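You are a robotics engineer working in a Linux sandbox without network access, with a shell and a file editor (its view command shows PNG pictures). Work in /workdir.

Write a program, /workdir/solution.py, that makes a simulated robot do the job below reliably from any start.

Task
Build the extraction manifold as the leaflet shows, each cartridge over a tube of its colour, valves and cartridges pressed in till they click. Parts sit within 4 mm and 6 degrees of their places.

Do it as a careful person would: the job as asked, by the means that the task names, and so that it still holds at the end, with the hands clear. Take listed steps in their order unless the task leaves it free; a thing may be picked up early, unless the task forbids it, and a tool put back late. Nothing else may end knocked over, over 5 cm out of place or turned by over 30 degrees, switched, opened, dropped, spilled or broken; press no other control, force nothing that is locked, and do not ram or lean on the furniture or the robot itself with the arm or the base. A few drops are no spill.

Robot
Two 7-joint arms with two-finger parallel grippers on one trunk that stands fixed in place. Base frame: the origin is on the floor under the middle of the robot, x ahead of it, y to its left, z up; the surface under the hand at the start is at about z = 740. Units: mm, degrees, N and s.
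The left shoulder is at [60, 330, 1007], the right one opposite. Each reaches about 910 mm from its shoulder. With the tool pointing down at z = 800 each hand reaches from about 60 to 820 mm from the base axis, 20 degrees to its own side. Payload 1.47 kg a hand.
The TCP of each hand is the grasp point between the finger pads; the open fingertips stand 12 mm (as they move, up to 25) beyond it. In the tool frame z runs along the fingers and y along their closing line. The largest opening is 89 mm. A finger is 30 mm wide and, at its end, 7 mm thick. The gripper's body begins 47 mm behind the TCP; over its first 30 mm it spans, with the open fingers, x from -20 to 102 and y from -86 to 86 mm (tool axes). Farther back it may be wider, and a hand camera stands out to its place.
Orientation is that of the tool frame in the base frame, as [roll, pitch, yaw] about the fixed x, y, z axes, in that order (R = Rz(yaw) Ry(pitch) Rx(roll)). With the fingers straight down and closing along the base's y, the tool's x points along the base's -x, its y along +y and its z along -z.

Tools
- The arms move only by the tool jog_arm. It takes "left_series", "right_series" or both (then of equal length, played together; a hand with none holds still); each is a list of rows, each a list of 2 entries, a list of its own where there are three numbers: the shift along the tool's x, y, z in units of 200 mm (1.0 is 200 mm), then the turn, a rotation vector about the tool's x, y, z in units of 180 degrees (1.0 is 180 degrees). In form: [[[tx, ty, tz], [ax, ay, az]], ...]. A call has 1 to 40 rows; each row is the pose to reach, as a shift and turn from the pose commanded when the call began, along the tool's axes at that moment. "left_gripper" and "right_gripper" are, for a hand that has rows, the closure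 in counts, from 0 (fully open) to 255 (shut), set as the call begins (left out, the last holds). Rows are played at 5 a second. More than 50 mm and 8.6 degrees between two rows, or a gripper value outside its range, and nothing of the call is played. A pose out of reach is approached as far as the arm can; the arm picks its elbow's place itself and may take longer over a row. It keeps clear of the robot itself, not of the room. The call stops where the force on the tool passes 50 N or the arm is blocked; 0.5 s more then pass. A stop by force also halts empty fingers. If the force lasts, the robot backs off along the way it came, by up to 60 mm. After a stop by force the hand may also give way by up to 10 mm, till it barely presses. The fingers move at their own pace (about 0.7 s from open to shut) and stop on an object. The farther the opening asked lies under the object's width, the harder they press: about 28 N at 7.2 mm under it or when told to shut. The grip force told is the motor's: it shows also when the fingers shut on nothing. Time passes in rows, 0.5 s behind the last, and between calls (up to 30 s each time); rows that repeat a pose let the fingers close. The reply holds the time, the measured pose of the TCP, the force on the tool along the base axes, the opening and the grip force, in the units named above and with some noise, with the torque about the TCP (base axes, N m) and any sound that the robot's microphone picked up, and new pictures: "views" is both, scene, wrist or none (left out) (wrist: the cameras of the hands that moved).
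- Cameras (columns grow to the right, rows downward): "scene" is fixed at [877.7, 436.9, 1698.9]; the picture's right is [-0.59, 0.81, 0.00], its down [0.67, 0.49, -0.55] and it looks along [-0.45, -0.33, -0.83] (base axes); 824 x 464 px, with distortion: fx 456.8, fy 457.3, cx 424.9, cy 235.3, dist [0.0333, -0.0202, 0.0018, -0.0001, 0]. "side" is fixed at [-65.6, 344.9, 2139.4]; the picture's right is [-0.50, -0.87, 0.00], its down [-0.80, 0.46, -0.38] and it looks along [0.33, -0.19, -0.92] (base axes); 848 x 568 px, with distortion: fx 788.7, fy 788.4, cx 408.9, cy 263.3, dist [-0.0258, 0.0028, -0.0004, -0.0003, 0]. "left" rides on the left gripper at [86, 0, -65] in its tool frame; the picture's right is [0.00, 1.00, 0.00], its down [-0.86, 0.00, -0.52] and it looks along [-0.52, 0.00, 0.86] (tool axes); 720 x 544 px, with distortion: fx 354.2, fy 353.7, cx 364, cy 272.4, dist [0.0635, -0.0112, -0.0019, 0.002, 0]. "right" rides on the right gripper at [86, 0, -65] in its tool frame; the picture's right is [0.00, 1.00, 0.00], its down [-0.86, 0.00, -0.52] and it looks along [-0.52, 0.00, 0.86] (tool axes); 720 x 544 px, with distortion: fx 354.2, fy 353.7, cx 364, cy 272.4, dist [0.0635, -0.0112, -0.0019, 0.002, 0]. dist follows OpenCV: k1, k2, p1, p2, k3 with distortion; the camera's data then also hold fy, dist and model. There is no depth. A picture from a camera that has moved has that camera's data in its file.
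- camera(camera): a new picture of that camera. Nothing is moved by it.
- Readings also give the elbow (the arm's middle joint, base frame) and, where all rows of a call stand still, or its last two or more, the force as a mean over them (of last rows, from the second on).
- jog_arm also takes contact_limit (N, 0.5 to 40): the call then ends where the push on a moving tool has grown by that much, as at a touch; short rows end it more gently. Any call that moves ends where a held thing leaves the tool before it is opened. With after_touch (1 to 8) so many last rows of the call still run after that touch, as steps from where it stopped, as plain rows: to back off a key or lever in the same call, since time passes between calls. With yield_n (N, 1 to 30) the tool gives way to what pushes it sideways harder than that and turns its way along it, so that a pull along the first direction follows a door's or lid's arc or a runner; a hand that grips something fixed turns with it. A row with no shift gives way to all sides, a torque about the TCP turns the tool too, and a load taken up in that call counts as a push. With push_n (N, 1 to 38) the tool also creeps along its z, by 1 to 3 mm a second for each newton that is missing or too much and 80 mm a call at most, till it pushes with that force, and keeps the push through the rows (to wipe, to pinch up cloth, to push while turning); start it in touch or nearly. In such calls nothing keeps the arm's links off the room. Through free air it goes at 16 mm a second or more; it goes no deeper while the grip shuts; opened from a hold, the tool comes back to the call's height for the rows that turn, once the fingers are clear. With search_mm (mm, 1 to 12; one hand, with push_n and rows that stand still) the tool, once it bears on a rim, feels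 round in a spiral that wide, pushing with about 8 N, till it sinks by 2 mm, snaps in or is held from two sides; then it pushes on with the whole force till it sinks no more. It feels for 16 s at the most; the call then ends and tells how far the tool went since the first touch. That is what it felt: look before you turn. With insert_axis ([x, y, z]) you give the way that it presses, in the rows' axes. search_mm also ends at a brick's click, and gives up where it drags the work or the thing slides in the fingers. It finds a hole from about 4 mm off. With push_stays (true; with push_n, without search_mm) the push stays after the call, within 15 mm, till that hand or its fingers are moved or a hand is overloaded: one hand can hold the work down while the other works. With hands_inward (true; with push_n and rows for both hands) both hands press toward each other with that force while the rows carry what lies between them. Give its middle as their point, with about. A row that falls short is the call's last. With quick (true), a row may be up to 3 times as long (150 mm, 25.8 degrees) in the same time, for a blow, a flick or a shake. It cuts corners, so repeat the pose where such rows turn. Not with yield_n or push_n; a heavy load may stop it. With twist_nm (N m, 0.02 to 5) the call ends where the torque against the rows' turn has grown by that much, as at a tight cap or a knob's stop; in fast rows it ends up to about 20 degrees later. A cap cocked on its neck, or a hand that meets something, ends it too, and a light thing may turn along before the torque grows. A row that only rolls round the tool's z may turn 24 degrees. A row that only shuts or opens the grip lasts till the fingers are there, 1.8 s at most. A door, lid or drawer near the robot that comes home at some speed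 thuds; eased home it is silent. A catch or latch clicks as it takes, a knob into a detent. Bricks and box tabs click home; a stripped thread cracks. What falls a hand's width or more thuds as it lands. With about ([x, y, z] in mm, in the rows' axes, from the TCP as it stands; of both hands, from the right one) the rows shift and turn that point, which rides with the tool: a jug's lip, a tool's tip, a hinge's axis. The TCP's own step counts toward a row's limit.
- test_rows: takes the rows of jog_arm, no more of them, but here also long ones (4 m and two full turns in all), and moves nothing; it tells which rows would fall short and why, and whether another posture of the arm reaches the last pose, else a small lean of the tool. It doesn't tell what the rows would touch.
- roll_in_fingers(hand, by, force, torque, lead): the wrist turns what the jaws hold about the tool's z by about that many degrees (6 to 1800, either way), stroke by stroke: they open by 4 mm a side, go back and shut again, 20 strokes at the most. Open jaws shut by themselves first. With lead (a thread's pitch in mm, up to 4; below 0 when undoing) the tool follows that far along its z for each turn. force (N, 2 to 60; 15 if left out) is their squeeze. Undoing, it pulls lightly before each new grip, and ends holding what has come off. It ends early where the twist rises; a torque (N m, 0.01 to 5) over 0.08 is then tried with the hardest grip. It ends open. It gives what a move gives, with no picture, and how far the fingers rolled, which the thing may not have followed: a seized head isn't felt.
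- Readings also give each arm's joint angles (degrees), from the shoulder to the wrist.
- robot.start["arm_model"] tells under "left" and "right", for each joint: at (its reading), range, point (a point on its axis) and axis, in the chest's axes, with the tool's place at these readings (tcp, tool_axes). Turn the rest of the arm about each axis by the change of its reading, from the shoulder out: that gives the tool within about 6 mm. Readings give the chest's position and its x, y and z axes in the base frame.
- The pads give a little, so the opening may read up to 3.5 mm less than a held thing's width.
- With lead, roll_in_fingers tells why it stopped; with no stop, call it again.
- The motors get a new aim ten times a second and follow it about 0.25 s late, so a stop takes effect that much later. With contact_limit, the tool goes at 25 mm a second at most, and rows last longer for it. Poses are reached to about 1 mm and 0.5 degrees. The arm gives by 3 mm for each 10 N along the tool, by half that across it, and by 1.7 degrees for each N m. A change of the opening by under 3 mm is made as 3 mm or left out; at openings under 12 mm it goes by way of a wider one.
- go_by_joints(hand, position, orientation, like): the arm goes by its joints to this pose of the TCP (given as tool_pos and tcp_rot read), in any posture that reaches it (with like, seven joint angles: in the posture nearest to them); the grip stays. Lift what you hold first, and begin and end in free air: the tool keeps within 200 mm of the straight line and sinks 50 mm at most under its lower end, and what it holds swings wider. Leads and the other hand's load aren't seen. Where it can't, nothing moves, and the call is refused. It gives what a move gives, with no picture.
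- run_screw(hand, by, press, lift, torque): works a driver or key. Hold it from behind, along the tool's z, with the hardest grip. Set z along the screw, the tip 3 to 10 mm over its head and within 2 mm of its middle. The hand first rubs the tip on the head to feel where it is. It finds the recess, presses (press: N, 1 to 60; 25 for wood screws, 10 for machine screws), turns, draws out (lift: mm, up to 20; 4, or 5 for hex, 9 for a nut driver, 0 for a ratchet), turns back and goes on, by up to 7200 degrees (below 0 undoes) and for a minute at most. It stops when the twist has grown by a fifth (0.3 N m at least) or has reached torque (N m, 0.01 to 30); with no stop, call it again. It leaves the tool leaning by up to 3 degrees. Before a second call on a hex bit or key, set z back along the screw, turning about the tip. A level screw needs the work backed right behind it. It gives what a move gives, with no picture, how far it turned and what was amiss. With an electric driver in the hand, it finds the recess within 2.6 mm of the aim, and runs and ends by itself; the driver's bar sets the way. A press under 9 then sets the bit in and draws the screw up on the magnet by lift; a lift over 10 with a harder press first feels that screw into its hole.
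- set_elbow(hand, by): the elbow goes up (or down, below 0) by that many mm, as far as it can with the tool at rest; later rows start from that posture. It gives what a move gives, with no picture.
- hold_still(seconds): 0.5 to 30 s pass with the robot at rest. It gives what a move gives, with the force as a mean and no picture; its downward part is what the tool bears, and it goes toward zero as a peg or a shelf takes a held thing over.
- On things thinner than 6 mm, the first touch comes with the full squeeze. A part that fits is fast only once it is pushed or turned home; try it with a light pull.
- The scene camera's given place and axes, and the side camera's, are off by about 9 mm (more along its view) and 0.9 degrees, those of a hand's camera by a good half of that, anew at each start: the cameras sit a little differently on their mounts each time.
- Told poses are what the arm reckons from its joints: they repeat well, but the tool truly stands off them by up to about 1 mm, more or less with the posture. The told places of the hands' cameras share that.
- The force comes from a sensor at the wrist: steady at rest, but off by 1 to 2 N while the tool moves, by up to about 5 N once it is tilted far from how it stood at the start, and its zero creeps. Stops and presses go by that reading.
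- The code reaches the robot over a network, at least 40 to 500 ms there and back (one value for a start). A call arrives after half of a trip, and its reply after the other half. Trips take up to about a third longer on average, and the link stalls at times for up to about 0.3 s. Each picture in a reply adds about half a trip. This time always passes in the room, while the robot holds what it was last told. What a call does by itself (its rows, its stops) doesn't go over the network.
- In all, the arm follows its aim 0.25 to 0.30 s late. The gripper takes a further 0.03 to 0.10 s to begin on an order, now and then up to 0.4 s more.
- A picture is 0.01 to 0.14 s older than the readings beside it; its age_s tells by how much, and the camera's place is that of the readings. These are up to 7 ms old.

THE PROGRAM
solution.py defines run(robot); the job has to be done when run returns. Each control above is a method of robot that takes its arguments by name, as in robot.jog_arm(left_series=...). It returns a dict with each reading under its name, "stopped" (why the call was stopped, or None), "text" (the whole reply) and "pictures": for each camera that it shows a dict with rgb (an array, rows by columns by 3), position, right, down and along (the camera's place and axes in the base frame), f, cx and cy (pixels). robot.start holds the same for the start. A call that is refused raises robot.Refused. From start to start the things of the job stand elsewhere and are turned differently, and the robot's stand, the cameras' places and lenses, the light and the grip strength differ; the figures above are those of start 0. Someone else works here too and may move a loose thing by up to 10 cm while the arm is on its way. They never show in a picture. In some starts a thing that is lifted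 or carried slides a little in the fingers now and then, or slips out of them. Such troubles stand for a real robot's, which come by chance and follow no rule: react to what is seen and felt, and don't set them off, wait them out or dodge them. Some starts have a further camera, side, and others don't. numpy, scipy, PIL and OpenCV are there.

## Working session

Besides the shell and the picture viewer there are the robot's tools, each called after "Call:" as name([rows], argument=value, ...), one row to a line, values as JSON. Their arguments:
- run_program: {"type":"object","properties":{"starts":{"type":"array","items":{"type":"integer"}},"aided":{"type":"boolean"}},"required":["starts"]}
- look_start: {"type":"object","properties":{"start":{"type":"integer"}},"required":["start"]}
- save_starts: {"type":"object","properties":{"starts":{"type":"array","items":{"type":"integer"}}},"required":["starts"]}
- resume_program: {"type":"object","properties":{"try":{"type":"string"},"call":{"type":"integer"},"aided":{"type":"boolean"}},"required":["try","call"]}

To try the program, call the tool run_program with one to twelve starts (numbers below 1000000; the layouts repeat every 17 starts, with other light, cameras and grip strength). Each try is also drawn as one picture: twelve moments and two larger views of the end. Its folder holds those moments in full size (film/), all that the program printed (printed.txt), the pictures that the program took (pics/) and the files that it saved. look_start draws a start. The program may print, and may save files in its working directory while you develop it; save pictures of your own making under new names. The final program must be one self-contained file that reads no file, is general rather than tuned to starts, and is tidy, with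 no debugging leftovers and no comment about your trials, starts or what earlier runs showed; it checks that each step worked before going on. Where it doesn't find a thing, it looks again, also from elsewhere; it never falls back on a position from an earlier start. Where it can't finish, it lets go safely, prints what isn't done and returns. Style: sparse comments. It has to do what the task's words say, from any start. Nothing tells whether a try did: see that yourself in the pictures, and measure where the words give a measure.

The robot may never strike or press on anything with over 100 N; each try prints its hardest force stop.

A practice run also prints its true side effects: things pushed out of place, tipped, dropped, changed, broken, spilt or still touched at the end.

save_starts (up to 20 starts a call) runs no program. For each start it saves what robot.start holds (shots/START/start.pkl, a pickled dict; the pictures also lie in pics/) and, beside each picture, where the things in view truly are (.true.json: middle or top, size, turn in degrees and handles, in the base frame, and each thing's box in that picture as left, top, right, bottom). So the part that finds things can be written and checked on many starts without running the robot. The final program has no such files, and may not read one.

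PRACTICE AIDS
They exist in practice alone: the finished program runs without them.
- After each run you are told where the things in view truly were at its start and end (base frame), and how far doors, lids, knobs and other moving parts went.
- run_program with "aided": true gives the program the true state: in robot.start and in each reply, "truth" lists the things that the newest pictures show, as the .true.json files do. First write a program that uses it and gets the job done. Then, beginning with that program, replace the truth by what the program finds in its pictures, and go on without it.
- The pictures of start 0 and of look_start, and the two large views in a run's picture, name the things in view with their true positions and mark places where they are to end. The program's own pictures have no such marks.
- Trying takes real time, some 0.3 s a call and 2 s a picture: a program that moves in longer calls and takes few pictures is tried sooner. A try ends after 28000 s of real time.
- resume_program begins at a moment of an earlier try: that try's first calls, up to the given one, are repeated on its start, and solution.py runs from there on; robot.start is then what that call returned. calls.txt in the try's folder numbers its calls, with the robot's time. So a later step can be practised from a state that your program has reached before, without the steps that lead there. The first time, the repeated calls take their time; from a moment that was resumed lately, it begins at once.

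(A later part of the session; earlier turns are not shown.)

```bash
cd /workdir && cat src/e_arm.py src/f_bench.py
```

```text
# ---------------------------------------------------------------- arms

CLUTTER = span(2000, 2000, (0, TABLE + 115))
GIVE_ALONG, GIVE_ACROSS, GIVE_OUTWARD = 0.3, 0.15, 0.2
AIMS = (0, 0), (20, 0), (40, 0), (0, -25)  # the camera's pitch, and the angle of the target off its axis


class Setback(Exception):
    """A step that did not work out and may be tried again."""


class Chain:
    """Kinematics of one arm."""

    def __init__(self, model, chest):
        self.at, self.limits = np.array(model["at"]), np.array(model["range"])
        self.points, self.axes = chest(model["point"]), unit(model["axis"]) @ chest.R.T
        self.tool = chest @ Pose(model["tcp"], Rotation.from_matrix(np.array(model["tool_axes"]).T).as_matrix())
        self.shoulder = self.points[0]

    def forward(self, q):
        R, t = np.eye(3), np.zeros(3)
        points, axes = np.zeros((2, 7, 3))
        for i in range(7):
            points[i], axes[i] = R @ self.points[i] + t, R @ self.axes[i]
            R = R @ turn(self.axes[i], q[i] - self.at[i])
            t = points[i] - R @ self.points[i]
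        return Pose(t, R) @ self.tool, points, axes

    def solve(self, pose, q, margin=8):
        """Joint angles near q, with the same swivel, that keep that margin from their limits; or None."""
        q, free = np.array(q, float), [0, 1, 3, 4, 5, 6]
        for _ in range(25):
            tool, points, axes = self.forward(q)
            error = np.r_[pose.p - tool.p, 200 * np.radians(rotvec(pose.R @ tool.R.T))]
            if length(error) < 0.1:
                q[6] = wrap(q[6])
                return q if min(*(q - self.limits[:, 0]), *(self.limits[:, 1] - q), q[3] - 20) > margin else None
            J = np.c_[cross(axes, tool.p - points), 200 * axes][free].T
            step = np.degrees(J.T @ np.linalg.solve(J @ J.T + 25 * np.eye(6), error))
            q[free] += step * min(1.0, 30 / np.abs(step).max())
        return None

    def postures(self, pose, margin=8):
        """Elbow-up joint angles for a pose, the most upright first."""
        wrist = pose.p - 250 * pose.R[:, 2] - self.shoulder
        reach = np.hypot(*wrist[:2])
        for swivel in (0, 25, -25, 50, -50) if reach < 800 else ():
            q = np.array([heading(wrist) * self.axes[0, 2] - swivel, (reach - 480) / 4.5, swivel,
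                          np.clip(225 - reach / 4, 45, 170), 0, 70, 0])
            twist = self.forward(q)[0].R.T @ pose.R
            q[6] = heading((twist[0, 0] + twist[1, 1], twist[1, 0] - twist[0, 1]))
            q = self.solve(pose, q * np.r_[np.ones(6), np.sign(self.axes[6] @ self.tool.R[:, 2])], margin)
            if q is not None:
                yield q

    def reaches(self, *poses):
        """Whether the poses can be reached one from the other."""
        return any(all(self.solve(pose, q) is not None for pose in poses[1:]) for q in self.postures(poses[0]))


@functools.lru_cache(None)
def gripper_skin(width):
    boxes = gripper(width)
    return np.vstack([box.skin(8) for box in boxes[:8]] + [box.skin(18) for box in boxes[8:]])


class Arm:
    """One arm with its camera. `load` is what it holds, in the tool frame."""

    def __init__(self, robot, side, bench):
        self.robot, self.side, self.bench = robot, side, bench
        chest = Pose(robot.start["chest position"], np.array(robot.start["chest axes"]).T)
        self.chain = Chain(robot.start["arm_model"][side], chest)
        self.sign = 1 if side == "left" else -1
        self.home = Pose((330, self.sign * 540, 1090), downward(self.sign * 120))
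        self.mount, self.other = np.zeros(6), None
        self.load, self.grasp, self.clicked, self.barred = None, None, False, []
        self.read(robot.start)

    def read(self, reply):
        R = Rotation.from_euler("xyz", reply[f"{self.side}_tcp_rot"], degrees=True).as_matrix()
        self.reply, self.pose = reply, Pose(reply[f"{self.side}_tool_pos"], R)
        self.width, self.force = reply[f"{self.side}_width"], np.array(reply[f"{self.side}_ft_force"])
        self.joints = np.array(reply[f"{self.side}_joint angles"])
        self.clicked |= "snap" in str(reply.get("heard"))

    def command(self, name, **arguments):
        reply = getattr(self.robot, name)(**arguments)
        self.read(reply)
        self.other.read(reply)
        for arm in (self, self.other):
            if arm.load and arm.width < 5:
                lost, arm.load = arm.load, None
                raise Setback(f"the {lost} slipped out of the {arm.side} hand")

    def boxes(self):
        return [box.moved(self.pose) for box in gripper(self.width)]

    def held(self):
        return self.load.at(self.pose @ self.load.pose)

    def holds(self, thing):
        self.load = thing.at(self.pose.inverse() @ thing.pose)

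    def carrying(self, pose):
        """The hand's pose that puts the load at the given one."""
        return pose @ self.load.pose.inverse()

    def reaches(self, *poses):
        """Whether the poses are within reach, and unlike any that the arm failed to get to."""
        return not any(alike(pose, other, 40) for pose in poses for other in self.barred) and self.chain.reaches(*poses)

    def awkwardness(self, pose):
        """Least where the camera stands on the far side of the hand."""
        return pose.R[:, 0] @ (self.chain.shoulder - pose.p)

    def skin(self, width=None):
        points = gripper_skin(round(self.width if width is None else width))
        return np.vstack([points, self.load.pose(self.load.shape.points)]) if self.load else points

    def play(self, rows, width=None, **options):
        """Plays shifts and turns (tool axes); tells whether the move was stopped."""
        options[f"{self.side}_series"] = [[(shift / 200).tolist(), (twist / 180).tolist()] for shift, twist in rows]
        if width is not None:
            options[f"{self.side}_gripper"] = int(np.clip(round((89.5 - width) / 0.353), 0, 255))
        self.command("jog_arm", **options)
        return bool(self.reply["stopped"])

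    def nudge(self, shift=0 * Z, twist=0 * Z, step=35.0, rest=0, **options):
        """Shifts and turns the aim in a straight line (base axes)."""
        count = int(max(1, np.ceil(length(shift) / step), np.ceil(length(twist) / 8)))
        rows = [(shift @ self.pose.R * k / count, twist @ self.pose.R * k / count) for k in range(1, count + 1)]
        return self.play(rows + rows[-1:] * rest, **options)

    def jog(self, pose, **options):
        stopped = self.nudge(pose.p - self.pose.p, rotvec(pose.R @ self.pose.R.T), **options)
        if "contact_limit" not in options and length(pose.p - self.pose.p) > 6:
            raise Setback(f"the {self.side} hand fell short of its aim")
        return stopped

    def feel(self, pose, limit=4.0, step=5.0):
        """Moves slowly toward a pose until it touches something; returns the way that is left."""
        self.jog(pose, step=max(step, length(pose.p - self.pose.p) / 38), contact_limit=limit)
        return length(pose.p - self.pose.p)

    def descend(self, pose, *legs, limit=3.0):
        """Feels down toward a pose in legs, each a height and a step that corrects the error of the last.

        Returns the height at which it touched something, or None.
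        """
        for height, step in legs:
            if height < self.pose.p[2] - pose.p[2]:
                self.feel(pose + height * Z, limit, step)
                if self.reply["stopped"]:
                    return self.pose.p[2] - pose.p[2]
        return None

    def grip(self, thing, widths):
        if self.nudge(width=0, rest=4):
            self.nudge(width=0, rest=4)
        if not widths[0] < self.width < widths[1]:
            raise Setback(f"the {self.side} hand did not get hold of the {thing}")
        self.holds(thing)

    def open(self, width):
        self.load = None
        self.nudge(width=width, rest=2)

    def look(self):
        self.nudge(views="wrist", width=None if self.load else 89, rest=4 * (not self.load and self.width < 80))
        return View(self.reply["pictures"][self.side], self.mount, self.boxes()[:8])

    def obstacles(self):
        return [CLUTTER, *self.bench.boxes(), *self.other.boxes(), *(self.other.held().boxes() if self.other.load else [])]

    def above(self, pose, width=None):
        """The lowest pose straight above this one that stands in free air."""
        points, boxes, rise = pose(self.skin(width)), [CLUTTER, *self.bench.boxes()], 0.0
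        while (room := clearance(points + rise * Z, boxes, 30).min()) < 27 and rise < 400:
            rise += 29 - room
        return pose + rise * Z

    def rise(self):
        shift = self.above(self.pose).p - self.pose.p
        if shift[2] > 6:
            self.nudge(shift)

    def sweeps_free(self, q0, q1):
        points, count = self.skin()[::3], 3 + int(np.abs(q1 - q0) @ (1.5, 1, 1, 1, 1, 1, 0.5) / 6)
        path = np.array([self.chain.forward(q)[0](points) for q in np.linspace(q0, q1, count)])
        room = clearance(path, self.obstacles(), 20).min(1)
        return room[-1] > 0 and room.min() > min(18, room[0] - 3, room[-1] - 3)

    def routes(self, goal):
        """Ways to the goal as lists of pose and joint angles, the most direct first."""
        def raised(pose, near, z):
            high = pose + (z - pose.p[2]) * Z
            return [(high, self.chain.solve(high, near, -3))] if z > pose.p[2] + 15 else []

        low = min(self.pose.p[2], goal.p[2])
        home = [(self.home, q) for q in itertools.islice(self.chain.postures(self.home), 1)]
        postures = list(self.chain.postures(goal)) or list(self.chain.postures(goal, 5))
        for detour, q, level in itertools.product(([], home), postures[:3], (0, 40, 90, 150, 220)):
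            route = raised(self.pose, self.joints, low + level) + detour + raised(goal, q, low + level) + [(goal, q)]
            joints = [self.joints] + [q for _, q in route]
            if all(q is not None for q in joints) and all(map(self.sweeps_free, joints, joints[1:])):
                yield route

    def glide(self, q):
        """Follows in rows the way that the joints would take."""
        for part in np.split(np.linspace(self.joints, q, 61)[1:], 2):
            poses = [self.pose.inverse() @ self.chain.forward(angles)[0] for angles in part]
            self.play([(pose.p, rotvec(pose.R)) for pose in poses])

    def travel(self, goal):
        """Goes to a pose in free air by the joints."""
        self.rise()
        for pose, q in next(self.routes(goal), ()):
            angles = Rotation.from_matrix(pose.R).as_euler("xyz", degrees=True)
            try:
                self.command("go_by_joints", hand=self.side, position=pose.p.tolist(),
                             orientation=angles.tolist(), like=q.tolist())
            except self.robot.Refused:
                self.glide(q)
                self.nudge(pose.p - self.pose.p, rotvec(pose.R @ self.pose.R.T))
            if not alike(pose, self.pose, 6):
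                break
        if not alike(goal, self.pose, 6):
            self.barred.append(goal)
            raise Setback(f"the {self.side} arm found no free way")

    def park(self):
        if length(self.pose.p - self.home.p) > 10:
            self.travel(self.home)

    def viewpoints(self, points, distance, slant, boxes, facing):
        """Free poses that show the points, the clearest first, each with its line of sight."""
        middle = (points.min(0) + points.max(0)) / 2
        inward, options = heading(self.chain.shoulder - middle), []
        for farther, (pitch, aside), yaw in itertools.product((0, 50, 110), AIMS, range(-135, 136, 45)):
            R = downward(inward + yaw, pitch - LENS_TILT)
            sight = downward(inward + yaw, pitch + aside)[:, 2]
            eye = middle - (distance + farther) * sight
            hidden = np.mean(np.any([box.hides(eye, points) for box in boxes], 0))
            cost = 300 * hidden + farther + 0.1 * abs(yaw) + 1.5 * abs(abs(pitch + aside) - slant) + abs(aside)
            options.append((cost - 300 * sight @ facing, Pose(eye - R @ LENS.p, R), sight))
        for _, pose, sight in sorted(options, key=lambda option: option[0]):
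            if clearance(pose(self.skin()), self.obstacles(), 30).min() > 22 and self.reaches(pose):
                yield pose, sight

    def views_of(self, points, distance=230, slant=10, boxes=(), count=2, facing=0 * Z):
        """Pictures of the points from different sides; `facing` is the way to look, if it matters."""
        self.other.park()
        views, sights = [], []
        for pose, sight in self.viewpoints(points, distance, slant, boxes, facing):
            if all(sight @ other < 0.93 for other in sights):
                with contextlib.suppress(Setback):
                    self.travel(pose)
                    views.append(self.look())
                    sights.append(sight)
            if len(views) == count:
                break
        return views
# ---------------------------------------------------------------- the bench and the grasps

FOOT = {RACK: 11.0, LID: 88.0}
TOP = {TUBE: 100.0, VALVE: 152.5, CARTRIDGE: 218.5}


class Step(collections.namedtuple("Step", "shape colour x y")):
    def __str__(self):
        return str(Thing(self.shape, None, self.colour))

    def place(self):
        """Where the part belongs, in the tank's frame."""
        if self.shape in PLATES:
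            return Pose(FOOT[self.shape] * Z)
        return Pose((self.x, self.y, TOP[self.shape]), downward(90))


PORTS = [(colour, x, y) for y in (24.0, -24.0) for colour, x in COLUMNS.items()]
STAGES = [[Step(RACK, GREY, 0, 0)], [Step(TUBE, *port) for port in PORTS], [Step(LID, GREY, 0, 0)],
          [Step(VALVE, GREEN, x, y) for _, x, y in PORTS], [Step(CARTRIDGE, *port) for port in PORTS]]


class Bench:
    """What is known of the things. `parts` holds what has been added to the tank, by step."""

    def __init__(self):
        self.standing, self.loose, self.parts = [], [], {}
        self.tank = self.front = None
        self.failed, self.tried = [], []

    def manifold(self):
        return [self.tank, *self.parts.values()] if self.tank else []

    def scene(self):
        return self.standing + self.manifold()

    def boxes(self, but=None):
        return solids(thing for thing in self.scene() + self.loose if thing is not but)

    def get(self, shape):
        return next((thing for thing in self.scene() if thing.shape is shape), None)

    def has(self, shape):
        return any(step.shape is shape for step in self.parts)

    def remove(self, thing):
        for group in (self.standing, self.loose):
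            group[:] = [other for other in group if other is not thing]

    def update(self, thing, views, least=0.0):
        """Corrects the place of a standing thing, or by it that of the manifold; returns how far it has moved."""
        whole = thing in self.manifold()
        others = [other for other in self.scene()
                  if other is not thing and not (whole and other.shape in (*TANKS, RACK, TUBE))]
        found = find_again(thing, views, others)
        if found is None:
            raise Setback(f"the {thing} is not to be seen")
        change = found.pose @ thing.pose.inverse()
        moved = length(change(thing.points()) - thing.points()).max()
        if moved > least:
            for part in self.manifold() if whole else [thing]:
                part.pose = change @ part.pose
        return moved

    def update_manifold(self, views):
        """The lid can be measured well from any view; the clear tank only from several."""
        if self.has(LID):
            return self.update(self.get(LID), views)
        return self.update(self.tank, views, 5.0 * (len(views) < 2))

    def wanted(self):
        return (VALVE, CARTRIDGE) if self.has(LID) else (VALVE, CARTRIDGE, TUBE)

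    def update_loose(self, views, near, radius):
        found = find_rods(self.wanted(), views, self.scene(), near, radius)
        self.loose = [old for old in self.loose if not any(overlap(old, new) for new in found)] + found
        return found

    def spots(self):
        return plan((self.front + 190, 110), (190, 480), 20, TABLE).reshape(-1, 3)

    def free_spots(self, near, room):
        """Bare places on the bench, first those that are near and not at its front."""
        spots = self.spots()
        gaps = np.minimum(*(clearance(spots + height * Z, self.boxes()) for height in (5, 100)))
        spots, gaps = spots[gaps > room], gaps[gaps > room]
        brink = np.maximum(self.front + 120 - spots[:, 0], 0)
        return spots[np.argsort(length(spots - near) + 2 * brink - 4 * np.minimum(gaps, room + 30))]

    def failures(self, pose):
        """How often a grasp like this one has failed."""
        return sum(alike(pose, other, 4) for other in self.failed)


class Grasp:
    def __init__(self, arm, pose, opening, final):
        self.arm, self.pose, self.opening, self.final = arm, pose, round(opening), final

    def room(self, boxes, shift=0 * Z):
        return clearance(self.pose(gripper_skin(self.opening)) + shift, boxes, 10).min()

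    def reachable(self):
        return self.arm.reaches(self.pose, self.pose + 146 * Z, self.arm.above(self.pose, self.opening))


def pinch(arm, rod, yaw, lean, aside, gap, final=False):
    """A grasp of a lying rod; `yaw` counts from its axis and `aside` from its middle."""
    yaw += heading(rod.pose.R[:, 2])
    R, ahead = downward(yaw, lean), turn(Z, yaw)[:, 0]
    middle = rod.middle + aside * ahead
    offsets = rod.points() - middle
    extent = offsets[np.abs(offsets @ ahead) < 20] @ R[:, 1]
    tip = middle + R[:, 1] * (extent.max() + extent.min()) / 2 + ahead * np.clip(0.6 * lean, -12, 12)
    tip[2] = rod.floor + 1.2 + 15 * abs(R[2, 0])
    shut = min(np.ptp(extent), rod.shape.length)
    return Grasp(arm, Pose(tip - fingertip(shut) * R[:, 2], R), np.ptp(extent) + 2 * gap, final)


def handover_pinch(arm, rod, gap):
    return pinch(arm, rod, 180, 0, rod.shape.length / 2 - rod.shape.across, gap, final=True)


def pinches(arm, rod, gaps):
    """All sorts of grasps of a lying rod, each with its cost."""
    for quarter, skew, lean, aside, gap in itertools.product(
            range(4), range(-40, 41, 8), (0, -15, 15, -30, 30), (0, -5, 5, -10, 10), gaps):
        lengthwise = quarter % 2
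        sway = rod.shape.length / 2 * abs(np.sin(np.radians(skew)))
        if not lengthwise or (abs(skew) < 30 and sway + abs(aside) < 13):
            cost = (0.15 * abs(skew)) ** 2 + 0.3 * abs(lean) + (0.4 + 0.3 * lengthwise) * abs(aside) + 3 * lengthwise + gaps[0] - gap
            yield cost, (arm, rod, 90 * quarter + skew, lean, aside, gap)


def grasp_lying(rod, arms, bench):
    """The grasp for the handover if there is room for it, else the best grasp to fetch the rod out."""
    boxes = bench.boxes(but=rod)
    for arm, (gap, room) in itertools.product(arms, ((8, 5), (5, 2))):
        grasp = handover_pinch(arm, rod, gap)
        if arm.side == "right" and grasp.room(boxes) > room and bench.failures(grasp.pose) < 2 and grasp.reachable():
            return grasp
    return grasp_anyhow(rod, arms, bench, (5, 2.5))


def grasp_anyhow(rod, arms, bench, gaps):
    boxes = [box for box in bench.boxes(but=rod) if box.distance(rod.pose.p) < 330]
    best, least, beyond = None, np.inf, set()
    options = [(cost + 12 * (arm.side == "left"), terms) for arm in arms for cost, terms in pinches(arm, rod, gaps)]
    for cost, terms in sorted(options, key=lambda option: option[0]):
        if cost > least:
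            break
        grasp = pinch(*terms)
        if grasp.opening > 88 or terms[:4] in beyond:
            continue
        room = grasp.room(boxes)
        cost += 8 * max(0.0, 3 - room) + 15 * bench.failures(grasp.pose)
        if room > -1 and cost < least:
            if grasp.reachable():
                best, least = grasp, cost
            else:
                beyond.add(terms[:4])
    return best


def top_grasps(arm, rod, grips):
    """Grasps of an upright rod, the least leaning first. Only a tube can be put in by a hand that leans."""
    left, half, opening = arm.side == "left", rod.shape.depth / 2, 2 * rod.shape.radius + 14
    if left and rod.shape is VALVE:
        yield from (Grasp(arm, rod.pose @ grip, opening, True) for grip in grips)
    for slant, yaw in itertools.product((0, 15, 28, 40), (0, 20, -20, 45, -45, 90, -90)):
        R = downward(heading(arm.chain.shoulder - rod.pose.p) + yaw, -slant)
        final = left and (rod.shape is TUBE or (rod.shape is CARTRIDGE and not slant))
        yield Grasp(arm, Pose(rod.pose(half * Z) + (half - fingertip(16)) * R[:, 2], R), opening, final)


def grasp_upright(rod, arms, bench, grips):
    boxes = bench.boxes(but=rod)
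    return next((grasp for arm in arms for grasp in top_grasps(arm, rod, grips)
                 if grasp.room(boxes) > 2 and bench.failures(grasp.pose) < 2 and grasp.reachable()), None)
```

```bash
cd /workdir && sed -n 1,340p src/g_job.py
```

```text
# ---------------------------------------------------------------- the job

OVERVIEW = {"left": ((300, 450, 0, 20), (300, 150, 0, 20), (600, 150, 180, 0), (600, 450, 180, 0)),
            "right": ((300, -300, 0, 20), (330, -20, 0, 20), (600, -20, 180, 0), (600, -300, 180, 0))}
OUTSKIRTS = {"left": ((750, 400, 180, 0), (600, 740, 180, 0), (300, 740, 0, 20)),
             "right": ((750, -200, 180, 0), (600, -560, 180, 0), (300, -560, 0, 20))}
# Calibration views: distance, yaw and pitch.
OVER_STAND = (240, 180, 0), (240, 90, 0), (260, 0, 40), (260, -90, 40), (240, -90, 5)
OVER_LID = *((150, yaw, LENS_TILT) for yaw in (180, 120, 60, 0, -60, -120)), (230, 180, 0), (230, 90, LENS_TILT), (230, -90, LENS_TILT)
ALL_ROUND = 0, 45, -45, 90, -90, 135, -135, 180
OFFER = Pose((0, 0, 200), frame(Y - Z, -Y - Z))


def spiral(pitch, rings):
    return np.vstack([0 * Z] + [k * pitch * spokes(6 * k, k / 2) for k in range(1, rings + 1)])


def lean(rod):
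    return np.degrees(np.arccos(min(1.0, -rod.pose.R[2, 2])))


def fault(found, rod, clicked):
    if found.support < 0.18:
        return "missing"
    if lean(found) > 3.5 and rod.shape is not TUBE:
        return "leaning"
    if found.tip[2] > rod.tip[2] + 2.7 or not clicked:
        return "not home"
    if rod.shape.tap and abs(wrap(found.pose.yaw - rod.pose.yaw)) > 3.5:
        return "turned"
    return None


def offer_axes(hand):
    return frame(hand.R[:, 0], -hand.R[:, 2])


def offer_views(hand, top):
    return [Pose(top, offer_axes(hand)) @ Pose(-55 * Z, turn(Z, roll)) for roll in (-35, 35)]


class Job:
    def __init__(self, robot):
        self.robot, self.bench = robot, Bench()
        self.left, self.right = self.arms = [Arm(robot, side, self.bench) for side in ("left", "right")]
        self.left.other, self.right.other = self.right, self.left
        self.surveys, self.faults, self.unclicked = 0, {}, set()

    # looking

    def overview(self, wide):
        shift, views = spiral(30, 1)[self.surveys % 7], []
        self.surveys += 1
        for arm in self.arms:
            arm.other.park()
            for x, y, yaw, pitch in OVERVIEW[arm.side] + wide * OUTSKIRTS[arm.side]:
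                R = downward(yaw, pitch - LENS_TILT)
                pose = Pose(shift + (x, y, 1160) - R @ LENS.p, R)
                arm.travel(arm.above(pose))
                views.append(arm.look())
            if not arm.mount.any():
                views += self.sight_stand(arm, views[-4:])
        return views

    def circle(self, arm, thing, stations):
        """Pictures of a thing's top from all round."""
        views = []
        for distance, yaw, pitch in stations:
            R = downward(arm.sign * yaw, pitch - LENS_TILT)
            pose = Pose(thing.pose(thing.shape.top * Z) - R @ LENS(distance * Z), R)
            if clearance(pose(arm.skin()), arm.obstacles(), 30).min() > 20 and arm.reaches(pose):
                arm.travel(pose)
                views.append(arm.look())
        return views

    def sight_stand(self, arm, views):
        """Calibrates a camera on the valve stand; returns the further pictures."""
        stand = find_by_dots(LOW_STAND, views)
        close = self.circle(arm, stand, OVER_STAND) if stand else []
        stand = close and find_by_dots(LOW_STAND, close)
        if not (stand and calibrate(views + close, stand, TABLE)):
            raise Setback(f"the {arm.side} camera could not be calibrated on the valve stand")
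        return close

    def sight_lid(self):
        """Calibrates the left camera again, where its aim matters most."""
        lid = self.bench.get(LID)
        views = self.circle(self.left, lid, OVER_LID)
        calibrate(views, lid, TABLE + FOOT[LID])
        self.bench.update_manifold(views)

    def survey(self, wide=False):
        """Finds all things afresh; returns the pictures."""
        bench, views = self.bench, self.overview(wide)
        high = [view for view in views if view.pose.p[2] > 1100]
        if bench.tank:
            bench.update_manifold(high)
        taken = [thing.shape.name for thing in bench.manifold()]
        standing = []
        for shape in (LOW_STAND, HIGH_STAND, HIGH_STAND, LID, RACK, TANK, LEAFLET):
            if shape.name not in taken:
                area = ((760, 200), (140, 330)) if shape is LEAFLET else ()
                others = standing + bench.manifold()
                thing = find_standing(shape, high, others, *area)
                if not thing and shape in PLATES:
                    thing = find_fallen(shape, high, others)
                elif not thing:
                    thing = next((old for old in bench.standing if old.shape is shape
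                                  and all(length(old.pose.p - new.pose.p) > 50 for new in standing)), None)
                if not thing:
                    raise Setback(f"the {shape.name} is not to be seen")
                standing.append(thing)
        bench.tank = bench.tank or standing.pop(-2)
        bench.standing, bench.front = standing, bench.front or standing[0].pose.p[0] - 40
        bench.loose = find_rods(bench.wanted(), views, bench.scene())
        return views

    def inspect(self, thing, distance=300):
        """Looks closely at a standing thing, following it if it was moved."""
        for _ in range(3):
            top = thing.pose(span(*thing.shape.half, (thing.shape.top - 1, thing.shape.top)).skin(60))
            if self.bench.update(thing, self.left.views_of(top, distance)) < 15:
                return
        raise Setback(f"the {thing} is not where it was")

    def inspect_rod(self, rod, arm):
        """Looks closely at a loose rod and around it; returns the rod as it is found now."""
        bench = self.bench
        shown = rod.points()[rod.shape.points[:, 2] < (28 if rod.upright else 99)]
        views = arm.views_of(shown, 230, 40 if rod.upright else 10, screens(bench.scene()))
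        for stand in bench.standing:
            if stand.shape in (LOW_STAND, HIGH_STAND) and clearance(rod.pose.p[None], stand.boxes())[0] < 60:
                with contextlib.suppress(Setback):
                    bench.update(stand, views)
        bench.remove(rod)
        found = bench.update_loose(views, rod.mark, 125)
        return next((new for new in found if (new.shape, new.colour) == (rod.shape, rod.colour)
                     and length(new.mark - rod.mark) < 12), None)

    def aim(self, place):
        """Looks at the manifold from over the load's place, given in the tank's frame; returns the picture."""
        arm, bench = self.left, self.bench
        for _ in range(3):
            arm.travel(arm.above(arm.carrying(bench.tank.pose @ place)))
            view = arm.look()
            if bench.update_manifold([view.without(screens([arm.held()]))]) < 10:
                return view
        raise Setback("the tank is not where it was")

    # taking and putting

    def pick(self, grasp, thing, widths):
        arm, bench = grasp.arm, self.bench
        arm.other.park()
        hover = arm.above(grasp.pose, grasp.opening)
        bench.failed.append(grasp.pose)
        arm.travel(hover)
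        arm.jog(grasp.pose + min(hover.p[2] - grasp.pose.p[2], 110) * Z, width=grasp.opening, rest=2)
        boxes = bench.boxes(but=thing)
        shifts = sorted(spiral(1.2, 2), key=lambda shift: 0.2 * length(shift) - grasp.room(boxes, shift))
        for shift in (0 * Z, *shifts[:2]):
            if (arm.descend(grasp.pose + shift, (25, 5), (0, 2.5), limit=5) or 0) < 3.5:
                break
            arm.nudge(8 * Z)
        else:
            raise Setback(f"something is in the way of the {thing}")
        if arm.reply["stopped"]:
            arm.nudge(0.8 * Z)
        arm.grip(thing, widths)
        arm.grasp = grasp
        bench.failed.pop()
        bench.remove(thing)
        if thing.shape not in PLATES and not thing.upright:
            self.draw_out(arm)
        arm.rise()

    def draw_out(self, arm):
        """Takes the load from under any overhang before it is lifted."""
        points = np.vstack([arm.pose(arm.skin()) + height * Z for height in (3, 20, 40)])
        boxes = [box for box in self.bench.boxes() if box.distance(arm.pose.p) < 150]
        shift = max(spiral(2, 5), key=lambda shift: clearance(points + shift, boxes, 2.0).min() - 0.1 * length(shift))
        if shift.any():
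            arm.nudge(shift + 3 * Z, step=2)

    def lower(self, arm, place, rim):
        """Lowers the load to its place through an opening `rim` above it, trying round about where it catches."""
        for offset in spiral(1.3, 2):
            if arm.load.shape in PLATES:
                arm.holds(measure_plate(arm.held(), arm.look(), arm.pose.R))
            legs = (rim + 19, 5), (rim + 11, 4), (rim + 3, 2), (rim - 4, 0.6), (6, 3), (-9, 1.5)
            rim = arm.descend(arm.carrying(place) + offset, *legs)
            if rim is None:
                break
            if rim < 12:
                return
            arm.nudge(18 * Z)
        raise Setback(f"the {arm.load} does not go in")

    def let_go(self, arm, spread=9):
        thing = arm.held()
        arm.open(min(arm.width + spread, 89))
        arm.rise()
        return thing

    def handy(self, place, load, yaws, strict=False):
        """The place turned by one of the yaws, so that the left hand reaches it and has room there."""
        arm, boxes = self.left, solids(self.bench.manifold())
        options = [Pose(place.p, turn(Z, yaw) @ place.R) for yaw in yaws]
        grasps = [Grasp(arm, self.bench.tank.pose @ option @ load.inverse(), 24, True) for option in options]
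        costs = np.abs(yaws) if strict else [arm.awkwardness(grasp.pose) - 400 * min(grasp.room(boxes), 3) for grasp in grasps]
        for k in np.argsort(costs):
            if arm.reaches(grasps[k].pose, grasps[k].pose + 125 * Z):
                return options[k]
        raise Setback("the tank is out of reach")

    def set_down(self, grasp):
        arm = grasp.arm
        arm.travel(arm.above(grasp.pose))
        arm.jog(grasp.pose + 30 * Z)
        arm.feel(grasp.pose - 10 * Z, step=2)
        self.let_go(arm)

    def lay_down(self, arm):
        """Sets the load down as it was taken, on a bare place where it can be taken in the right way."""
        bench, grasp, plate = self.bench, arm.grasp, arm.load.shape in PLATES
        was, taker = arm.load.at(grasp.pose @ arm.load.pose), arm if plate else self.right
        middle, boxes = was.points().mean(0) * (1, 1, 0) + TABLE * Z, bench.boxes()
        for room, reach in ((9, 660), (3, 700)):
            spots = bench.free_spots(middle, room + (106 if plate else 2.5 * room + 15))
            distances = length((spots - taker.chain.shoulder)[:, :2])
            for spot, yaw in itertools.product(spots[(distances > 300) & (distances < reach)], ALL_ROUND):
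                change = Pose(spot, turn(Z, yaw)) @ Pose(-middle)
                thing, down = was.at(change @ was.pose), Grasp(arm, change @ grasp.pose, grasp.opening, False)
                up = down if plate else handover_pinch(taker, thing, 8)
                if (clearance(thing.points(), boxes, 10).min() > room and min(down.room(boxes), up.room(boxes)) > room
                        and down.reachable() and up.reachable()):
                    self.set_down(down)
                    return thing
        bench.failed += [grasp.pose] * 2
        self.set_down(grasp)
        return was

    def tip_down(self, arm):
        """Lets go of a rod just over a bare place with the hand aslant, so that it comes to lie on its side."""
        bench, rod = self.bench, arm.load
        boxes, tilt = bench.boxes(), turn(X if abs(rod.pose.R[0, 2]) > 0.7 else Y, 35)
        for spot, yaw in itertools.product(bench.free_spots((bench.front + 150, -100, TABLE), 55), ALL_ROUND):
            yaw += heading(arm.chain.shoulder - spot)
            R = turn(Z, yaw) @ tilt @ downward(0)
            down = Grasp(arm, Pose(spot - np.r_[R[:2] @ rod.middle, (arm.skin() @ R[2]).min()], R), 40, False)
            if down.room(boxes) > 9 and down.reachable():
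                self.set_down(down)
                R = lying(rod.shape, yaw + 180)
                return rod.at(Pose(spot + rod.shape.rest[0] * Z - rod.shape.length / 2 * R[:, 2], R))
        raise Setback(f"there is no room for the {rod}")

    def stand_up(self, arm):
        """Stands a tube in the free hole that is nearest to the left arm."""
        bench = self.bench
        holes = [(hole, stand) for stand in bench.standing if stand.shape is HIGH_STAND
                 for hole in stand.places() if all(length((rod.pose.p - hole)[:2]) > 25 for rod in bench.loose)]
        for hole, stand in sorted(holes, key=lambda pair: length(pair[0] - self.left.chain.shoulder)):
            top = lowest_top(TUBE, hole)
            hand = downward(heading(arm.chain.shoulder - hole))
            place = Pose(top, frame(-Z, hand @ arm.load.pose.R[:, 0]))
            goal = arm.carrying(place)
            if arm.reaches(goal, arm.above(goal)):
                arm.travel(arm.above(goal))
                before = stand.pose
                with contextlib.suppress(Setback):
                    bench.update(stand, [arm.look()])
                self.lower(arm, stand.pose @ before.inverse() @ place, hole[2] - top[2] + TUBE.length)
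                return self.let_go(arm)
        raise Setback(f"there is no free hole for the {arm.load}")

    def put_away(self, arm):
        if arm.load.shape in PLATES:
            self.bench.standing.append(self.lay_down(arm))
        elif arm.load.pose.R[2, 2] < 0.65:
            self.bench.loose.append(self.lay_down(arm))
        else:
            self.bench.loose.append((self.stand_up if arm.load.shape is TUBE else self.tip_down)(arm))

    # rack and lid

    def put_plate(self, step):
        arm, bench, shape = self.left, self.bench, step.shape
        thing = bench.get(shape)
        self.inspect(bench.tank)
        self.inspect(thing)
        poses = [thing.pose @ Pose((0, 0, shape.top + 4 + fingertip(14)), downward(yaw)) for yaw in (90, -90)]
        grasps = [Grasp(arm, pose, 44, True) for pose in sorted(poses, key=arm.awkwardness)]
        grasp = next((grasp for grasp in grasps if grasp.reachable()), None)
        if grasp is None:
            raise Setback(f"the {thing} is out of reach")
        self.pick(grasp, thing, (9, 17))
        place = bench.tank.pose @ self.handy(step.place(), arm.load.pose, (0, 180))
        arm.travel(arm.above(arm.carrying(place)))
        self.lower(arm, place, TANK.top - FOOT[shape])
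        bench.parts[step] = Thing(shape, bench.tank.pose @ step.place())
        bench.tank.shape = FILLED_TANK
        self.let_go(arm, 30)

    # rods

    def choose(self, step):
        rods = [rod for rod in self.bench.loose if (rod.shape, rod.colour) == (step.shape, step.colour)]
        if step.shape is TUBE:
            return sorted(rods, key=lambda rod: length(rod.pose.p - self.left.chain.shoulder) - 1000 * rod.upright)
        return sorted(rods, key=lambda rod: -clearance(rod.points(), self.bench.boxes(but=rod), 60).min())

    def grips(self, step):
        """The left hand's poses, in the frame of the step's rod, from which it can put that rod in."""
        seat, middle = self.bench.tank.pose @ step.place(), (step.shape.depth - fingertip(14)) * Z
        if not step.shape.tap:
            return [Pose(middle)]
        # The fingers keep off the lid's knob, and the wrist off the end of its travel.
        middle -= 3 * np.sign(step.y) * (step.x == 0) * X
        grips = [Pose(middle, turn(Z, roll)) for roll in (0, 10, -10, 20, -20, 30, -30)]
        return [grip for grip in grips if all(
            self.left.reaches(hand, hand + 125 * Z) for hand in (seat @ grip @ Pose(R=turn(Z, slack)) for slack in (-6, 0, 6)))]

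    def grasp_for(self, rod, arms, grips):
        return grasp_upright(rod, arms, self.bench, grips) if rod.upright else grasp_lying(rod, arms, self.bench)

    def best_grasp(self, step, grips):
        grasps = ((rod, self.grasp_for(rod, self.arms, grips)) for rod in self.choose(step))
        return next(((rod, grasp) for rod, grasp in grasps if grasp), None)

    def retrieve(self, step, views):
        """Lays a rod that has gone astray on the bare bench."""
        bench, gaps = self.bench, (14, 9, 5)
        find = functools.partial(find_strays, step.shape, step.colour, known=bench.scene() + bench.loose)
        for stray in find(views, middle=(bench.front + 290, 100), half=(350, 820)):
            grasp = sum(length(stray.middle - tried) < 20 for tried in bench.tried) < 3 and grasp_anyhow(stray, self.arms, bench, gaps)
            if not grasp:
                continue
            bench.tried.append(stray.middle)
            close = grasp.arm.views_of(stray.points(), 230, 20, screens(bench.scene()), 3)
            for found in find(close, middle=stray.middle[:2], half=(80, 80)) if close else ():
```

```bash
cd /workdir && sed -n 341,660p src/g_job.py; cat dev/replay.py
```

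```text
                grasp = length(found.middle - stray.middle) < 30 and grasp_anyhow(found, self.arms, bench, gaps)
                if grasp:
                    self.pick(grasp, found, (8, 90))
                    bench.loose.append(self.tip_down(grasp.arm))
                    return

    def fetch(self, step):
        """Ends with the left hand holding the step's rod from above."""
        grips = self.grips(step)
        if not self.best_grasp(step, grips):
            views = self.survey(wide=True)
            if not self.best_grasp(step, grips):
                self.retrieve(step, views)
        for _ in range(6):
            rod, grasp = self.best_grasp(step, grips) or (None, None)
            if rod is None:
                raise Setback(f"no {step} is to be had")
            rod = self.inspect_rod(rod, grasp.arm)
            grasp = rod and (self.grasp_for(rod, [grasp.arm], grips) or self.grasp_for(rod, self.arms, grips))
            if not grasp:
                continue
            self.pick(grasp, rod, (8, 90))
            if grasp.final:
                return self.hand_over(grips) if grasp.arm is self.right else None
            self.put_away(grasp.arm)
        raise Setback(f"no {step} could be taken")

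    def offer(self):
        """The right hand's pose for the handover: over bare bench, against which the rod shows well."""
        left, right = self.arms
        top = OFFER(right.load.pose.p)
        sights = [top - eye for eye in (view(LENS.p) for view in offer_views(OFFER, top))] + [-Z]
        behind = np.array([top + sight * (z - top[2]) / sight[2] for sight in sights for z in (5, 45, 120)])
        spots = self.bench.spots()
        spots = spots[spots[:, 0] > self.bench.front + 20]
        gaps = clearance(spots[:, None] + behind, self.bench.boxes(), 45).min(1)
        for spot in spots[np.argsort(length((spots[:, :2] - (self.bench.front + 170, -60)) * (2, 1)) - 12 * gaps)]:
            hand, views = OFFER + spot, offer_views(OFFER, top + spot)
            if (all(arm.reaches(pose) and arm.above(pose).p[2] == pose.p[2]
                    for arm, pose in ((right, hand), (left, views[0]), (left, views[1])))):
                return hand
        raise Setback("there is no room for the handover")

    def hand_over(self, grips):
        left, right = self.arms
        right.travel(self.offer())
        rod, axes, views = right.held(), offer_axes(right.pose), []
        for pose in offer_views(right.pose, rod.pose.p):
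            left.travel(pose)
            views.append(left.look())
        rod = measure_offered(rod, views, right.boxes(), axes)
        if rod.support < 0.4:
            raise Setback(f"the right hand does not hold the {rod} as it should")
        right.holds(rod)
        rod = rod if rod.shape.tap else rod.at(Pose(rod.pose.p, frame(rod.pose.R[:, 2], axes[:, 0])))
        grip = next((pose for pose in (rod.pose @ grip for grip in grips) if left.reaches(pose @ Pose(-45 * Z), pose)), None)
        if grip is None:
            raise Setback(f"the left hand cannot reach the {rod}")
        left.travel(grip @ Pose(-45 * Z))
        left.jog(grip @ Pose(-22 * Z), width=36, rest=3)
        if left.feel(grip) > 4:
            raise Setback(f"the left hand cannot get at the {rod}")
        left.grip(rod, (8, 23))
        right.open(right.width + 24)
        right.nudge(-70 * right.pose.R[:, 2])
        left.nudge(-40 * left.pose.R[:, 2])
        right.park()

    def gauge(self, place):
        """Finds how the left hand holds its rod, from a touch of its tip on the bench and a picture."""
        arm, bench = self.left, self.bench
        for spot in bench.free_spots(bench.tank.pose.p, 60):
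            goal = arm.carrying(Pose(spot + arm.load.shape.length * Z, bench.tank.pose.R @ place.R))
            if clearance(goal(arm.skin()), bench.boxes(), 30).min() > 25 and arm.reaches(goal, arm.above(goal)):
                break
        else:
            raise Setback("there is no bare place on the bench")
        arm.travel(arm.above(goal))
        arm.jog(goal + 25 * Z)
        arm.feel(goal - 25 * Z, 3, step=2)
        rod = arm.held()
        arm.holds(rod.at(rod.pose + (TABLE - rod.tip[2]) * Z))
        arm.nudge(25 * Z)
        view = arm.look()
        rod = measure_held(arm.held(), view, arm.pose.R)
        arm.holds(rod)
        if rod.support < 0.35 or (rod.shape.tap and arm.load.pose.R[0, 0] < 0.5):
            raise Setback(f"the left hand does not hold the {rod} as it should")

    def bear(self, goal, push, zero):
        """One step toward pressing down with that force, with the hand kept over its goal."""
        arm = self.left
        force = arm.force - zero
        more = np.clip(push - force[2], -18, 8)
        outward = unit((arm.pose.p - arm.chain.shoulder) * (1, 1, 0))
        aside = (goal.p - arm.pose.p + GIVE_ACROSS * force) * (1, 1, 0) - GIVE_OUTWARD * more * outward
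        arm.nudge(aside - GIVE_ALONG * more * Z, 0.7 * rotvec(goal.R @ arm.pose.R.T), rest=1)
        return (arm.force - zero)[2]

    def press(self, goal, entering=False):
        """Presses down until it clicks or nothing gives. A tip that is to enter a hole has to give early; tells whether it did."""
        arm = self.left
        arm.jog(goal + 12 * Z, rest=1)
        zero, arm.clicked = arm.force, False
        arm.feel(goal, 3, step=1)
        touch = arm.pose.p[2]
        for _ in range(14):
            push = self.bear(goal, 46, zero)
            missed = entering and push > 11 and arm.pose.p[2] > touch - 0.6
            if arm.clicked or missed or push > 43 or arm.pose.p[2] < goal.p[2] - 5:
                break
        for _ in range(4):
            if self.bear(goal, 1, zero) < 6:
                break
        return arm.clicked or not missed

    def press_top(self, top):
        """Presses a rod home with the ends of the shut fingers; tells whether it clicked."""
        arm = self.left
        goal = self.over(top) + fingertip(0) * Z
        arm.travel(arm.above(goal, 0))
        arm.nudge(width=0, rest=4)
        self.press(goal)
        arm.rise()
        return arm.clicked

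    def over(self, top):
        """The left hand's pose at the top of a rod on the lid, with the closing line along the lid."""
        place = self.handy(Pose(self.bench.tank.pose.local(top), downward(90)), Pose(), (0, 180))
        return self.bench.tank.pose @ place

    def put_tube(self, step):
        arm, bench = self.left, self.bench
        place = self.handy(step.place(), arm.load.pose, range(0, 360, 30))
        view, rack = self.aim(place), bench.get(RACK)
        rack.pose = fit_standing(rack, [view], bench.tank.boxes()[:4] + arm.held().boxes(), reaches=(4, 3, 2, 1.5, 1)).pose
        seat = rack.pose @ (place - FOOT[RACK] * Z)
        self.lower(arm, seat, RACK.top - 4)
        bench.parts[step] = Thing(TUBE, seat, step.colour)
        self.let_go(arm, 7)

    def port(self, step):
        """A valve whose place is beyond the wrist's travel goes in turned, and is set right later."""
        yaws = range(-20, 21, 4) if step.shape.tap else (0, 180)
        return self.handy(step.place(), self.left.load.pose, yaws, strict=bool(step.shape.tap))

    def line_up(self, step):
        """Brings the gauged rod over its seat, and gauges it again if it has slid on the way."""
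        arm = self.left
        for _ in range(6):
            place = self.port(step)
            view = self.aim(place)
            if measure_slide(arm.held(), view, arm.pose.R) < 1.2:
                return self.bench.tank.pose @ place
            self.gauge(place)
        raise Setback(f"the {step} keeps sliding in the fingers")

    def plug_in(self, step):
        arm, bench = self.left, self.bench
        self.gauge(self.port(step))
        for offset in spiral(2.2, 2):
            seat = self.line_up(step)
            if self.press(arm.carrying(seat) + offset, entering=True):
                break
            arm.nudge(10 * Z)
        else:
            raise Setback(f"the {step} does not go in")
        bench.parts[step] = Thing(step.shape, bench.tank.pose @ step.place(), step.colour)
        if not arm.clicked:
            self.unclicked.add(step)
        self.let_go(arm, 7)

    # checking

    def check(self, steps):
        """Looks at the rods of these steps and notes their faults; returns them as they are found."""
        bench, found = self.bench, {}
        marks = np.array([bench.parts[step].mark for step in steps])
        if steps[0].shape.tap:
            views = self.left.views_of(marks, 170, 30, count=4, facing=bench.tank.pose.R[:, 1])
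        else:
            views = self.left.views_of(marks, 210, 40, count=3)
        bench.update_manifold(views)
        for step in steps:
            rod = bench.parts[step]
            others = [other for other in bench.parts.values() if other is not rod and other.shape is not RACK]
            found[step] = measure_seated(rod, views, screens(others))
            self.faults[step] = fault(found[step], rod, step not in self.unclicked)
        return found

    def audit(self, steps):
        """Mends what is amiss with the rods of these steps, or takes a step back if its rod lies elsewhere."""
        bench, found = self.bench, self.check(steps)
        for _ in range(6):
            flawed = [step for step in steps if self.faults[step] not in (None, "missing") and step.shape is not TUBE]
            if not flawed:
                break
            for step in flawed:
                rod = bench.parts[step]
                if self.faults[step] != "not home":
                    self.straighten(step, found[step])
                elif self.press_top(np.r_[found[step].pose.p[:2], rod.pose.p[2]]):
                    self.unclicked.discard(step)
            found = self.check(steps)
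        missing = [step for step in steps if self.faults[step] == "missing"]
        if missing:
            self.survey()
        for step in filter(self.choose, missing):
            del bench.parts[step]

    def straighten(self, step, found):
        """Sets a rod upright, and turns a valve toward its place as far as the lid's knob lets the fingers swing."""
        arm, seat, roll = self.left, self.bench.parts[step].pose, 0
        if step.shape.tap:
            roll = np.clip(wrap(found.pose.yaw - seat.yaw), -50, 50)
        else:
            seat = self.over(seat.p)
        swing = np.clip(roll, -25, 25)
        found = found.at(Pose(found.pose.p, frame(found.pose.R[:, 2], turn(Z, swing) @ seat.R[:, 0])))
        seat = Pose(seat.p, turn(Z, swing - roll) @ seat.R)
        grip = next((found.pose @ grip for grip in self.grips(step) if arm.reaches(seat @ grip, found.pose @ grip)), None)
        if grip is None:
            return
        arm.travel(arm.above(grip, 30))
        arm.jog(grip @ Pose(-20 * Z), width=30, rest=4)
        if arm.feel(grip) < 4:
            arm.grip(found, (8, 23))
            goal = arm.carrying(seat + (found.pose.p[2] - seat.p[2]) * Z)
            for _ in range(2):
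                arm.jog(goal, step=2)
        arm.open(30)
        arm.rise()

    # the whole

    def recover(self):
        """Draws the hands back and sets down what they hold."""
        left, right = self.arms
        for arm in self.arms:
            if not arm.load:
                arm.open(min(max(arm.width, 24) + 6, 89))
        if left.load and right.load:
            right.open(right.width + 24)
        if length(left.pose.p - right.pose.p) < 130:
            for arm in self.arms[::1 if right.load else -1]:
                arm.nudge(-60 * arm.pose.R[:, 2])
        for arm in self.arms:
            arm.rise()
        for arm in self.arms:
            if arm.load:
                arm.other.park()
                self.put_away(arm)

    def persist(self, action, *arguments):
        """Carries an action out, looking at everything afresh after each setback."""
        for tries in range(6):
            try:
                if tries:
                    self.recover()
                if tries or not self.bench.tank:
                    self.survey()
                action(*arguments)
                return True
            except (Setback, self.robot.Refused) as setback:
                print("Setback:", setback)
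        return False

    def put(self, step):
        if step in self.bench.parts:
            return
        if step.shape in PLATES:
            self.put_plate(step)
            return
        self.fetch(step)
        held = self.left.load.pose
        if not step.shape.tap:
            held.R = frame(held.R[:, 2], X)
        (self.put_tube if step.shape is TUBE else self.plug_in)(step)

    def build(self):
        for stage in STAGES:
            for _ in range(3):
                if not all(self.persist(self.put, step) for step in stage):
                    return
                if stage[0].shape is LID:
                    self.persist(self.sight_lid)
                elif len(stage) > 1:
                    self.persist(self.audit, stage)
                if all(step in self.bench.parts for step in stage):
                    break
            else:
                return

    def clear(self):
        for arm in self.arms:
            if arm.load:
                self.put_away(arm)
            arm.park()

    def report(self):
        for step in itertools.chain(*STAGES):
            flaw = self.faults.get(step) if step in self.bench.parts else "not put in"
            if flaw:
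                print(f"Not done: the {step} is {flaw}")


def run(robot):
    job = Job(robot)
    job.build()
    job.persist(job.clear)
    job.report()
"""exec this, then job = replay(RUN, first_state_call or None, last_call): replays a tape offline with the current src."""
import os, sys, glob
exec(open('/workdir/dev/lab.py').read()); lab_records = records
def tape_of(name):
    """call number -> record"""
    rec = lab_records(name); f = glob.glob(f'/workdir/runs/{name}*/state_first.pkl')
    return dict(enumerate(rec, pickle.load(open(f[0], 'rb'))['calls'] if f else 0))
def replay(name, first=0, last=99999, out='/workdir/tmp/replay'):
    global REPLAY
    os.makedirs(out, exist_ok=True); os.chdir(out); REPLAY = None
    if 'Recorder' not in globals(): exec(open('/workdir/dev/wrap.py').read(), globals())
    T = tape_of(name); CALLS[0] = first; STATE.clear()
    if first: STATE.update(pickle.load(open((glob.glob(f'/workdir/runs/{name}*/state{first}.pkl') + glob.glob(f'/workdir/runs/{name}*/state_first.pkl'))[0], 'rb')))
    tape = [T[k] for k in sorted(T) if first <= k <= last]
    tape[0] = ('start', {}, {**T[min(T)][2], **tape[0][2]})
    job = Job(Recorder(None, tape, '/dev/null'))
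    try: job.build()
    except EndOfTape: pass
    except Exception: traceback.print_exc()
    os.chdir('/workdir'); job.M = {a.side: a.mount for a in job.arms}; job.T = T; return job
exec(open('/workdir/dev/capture.py').read())
```

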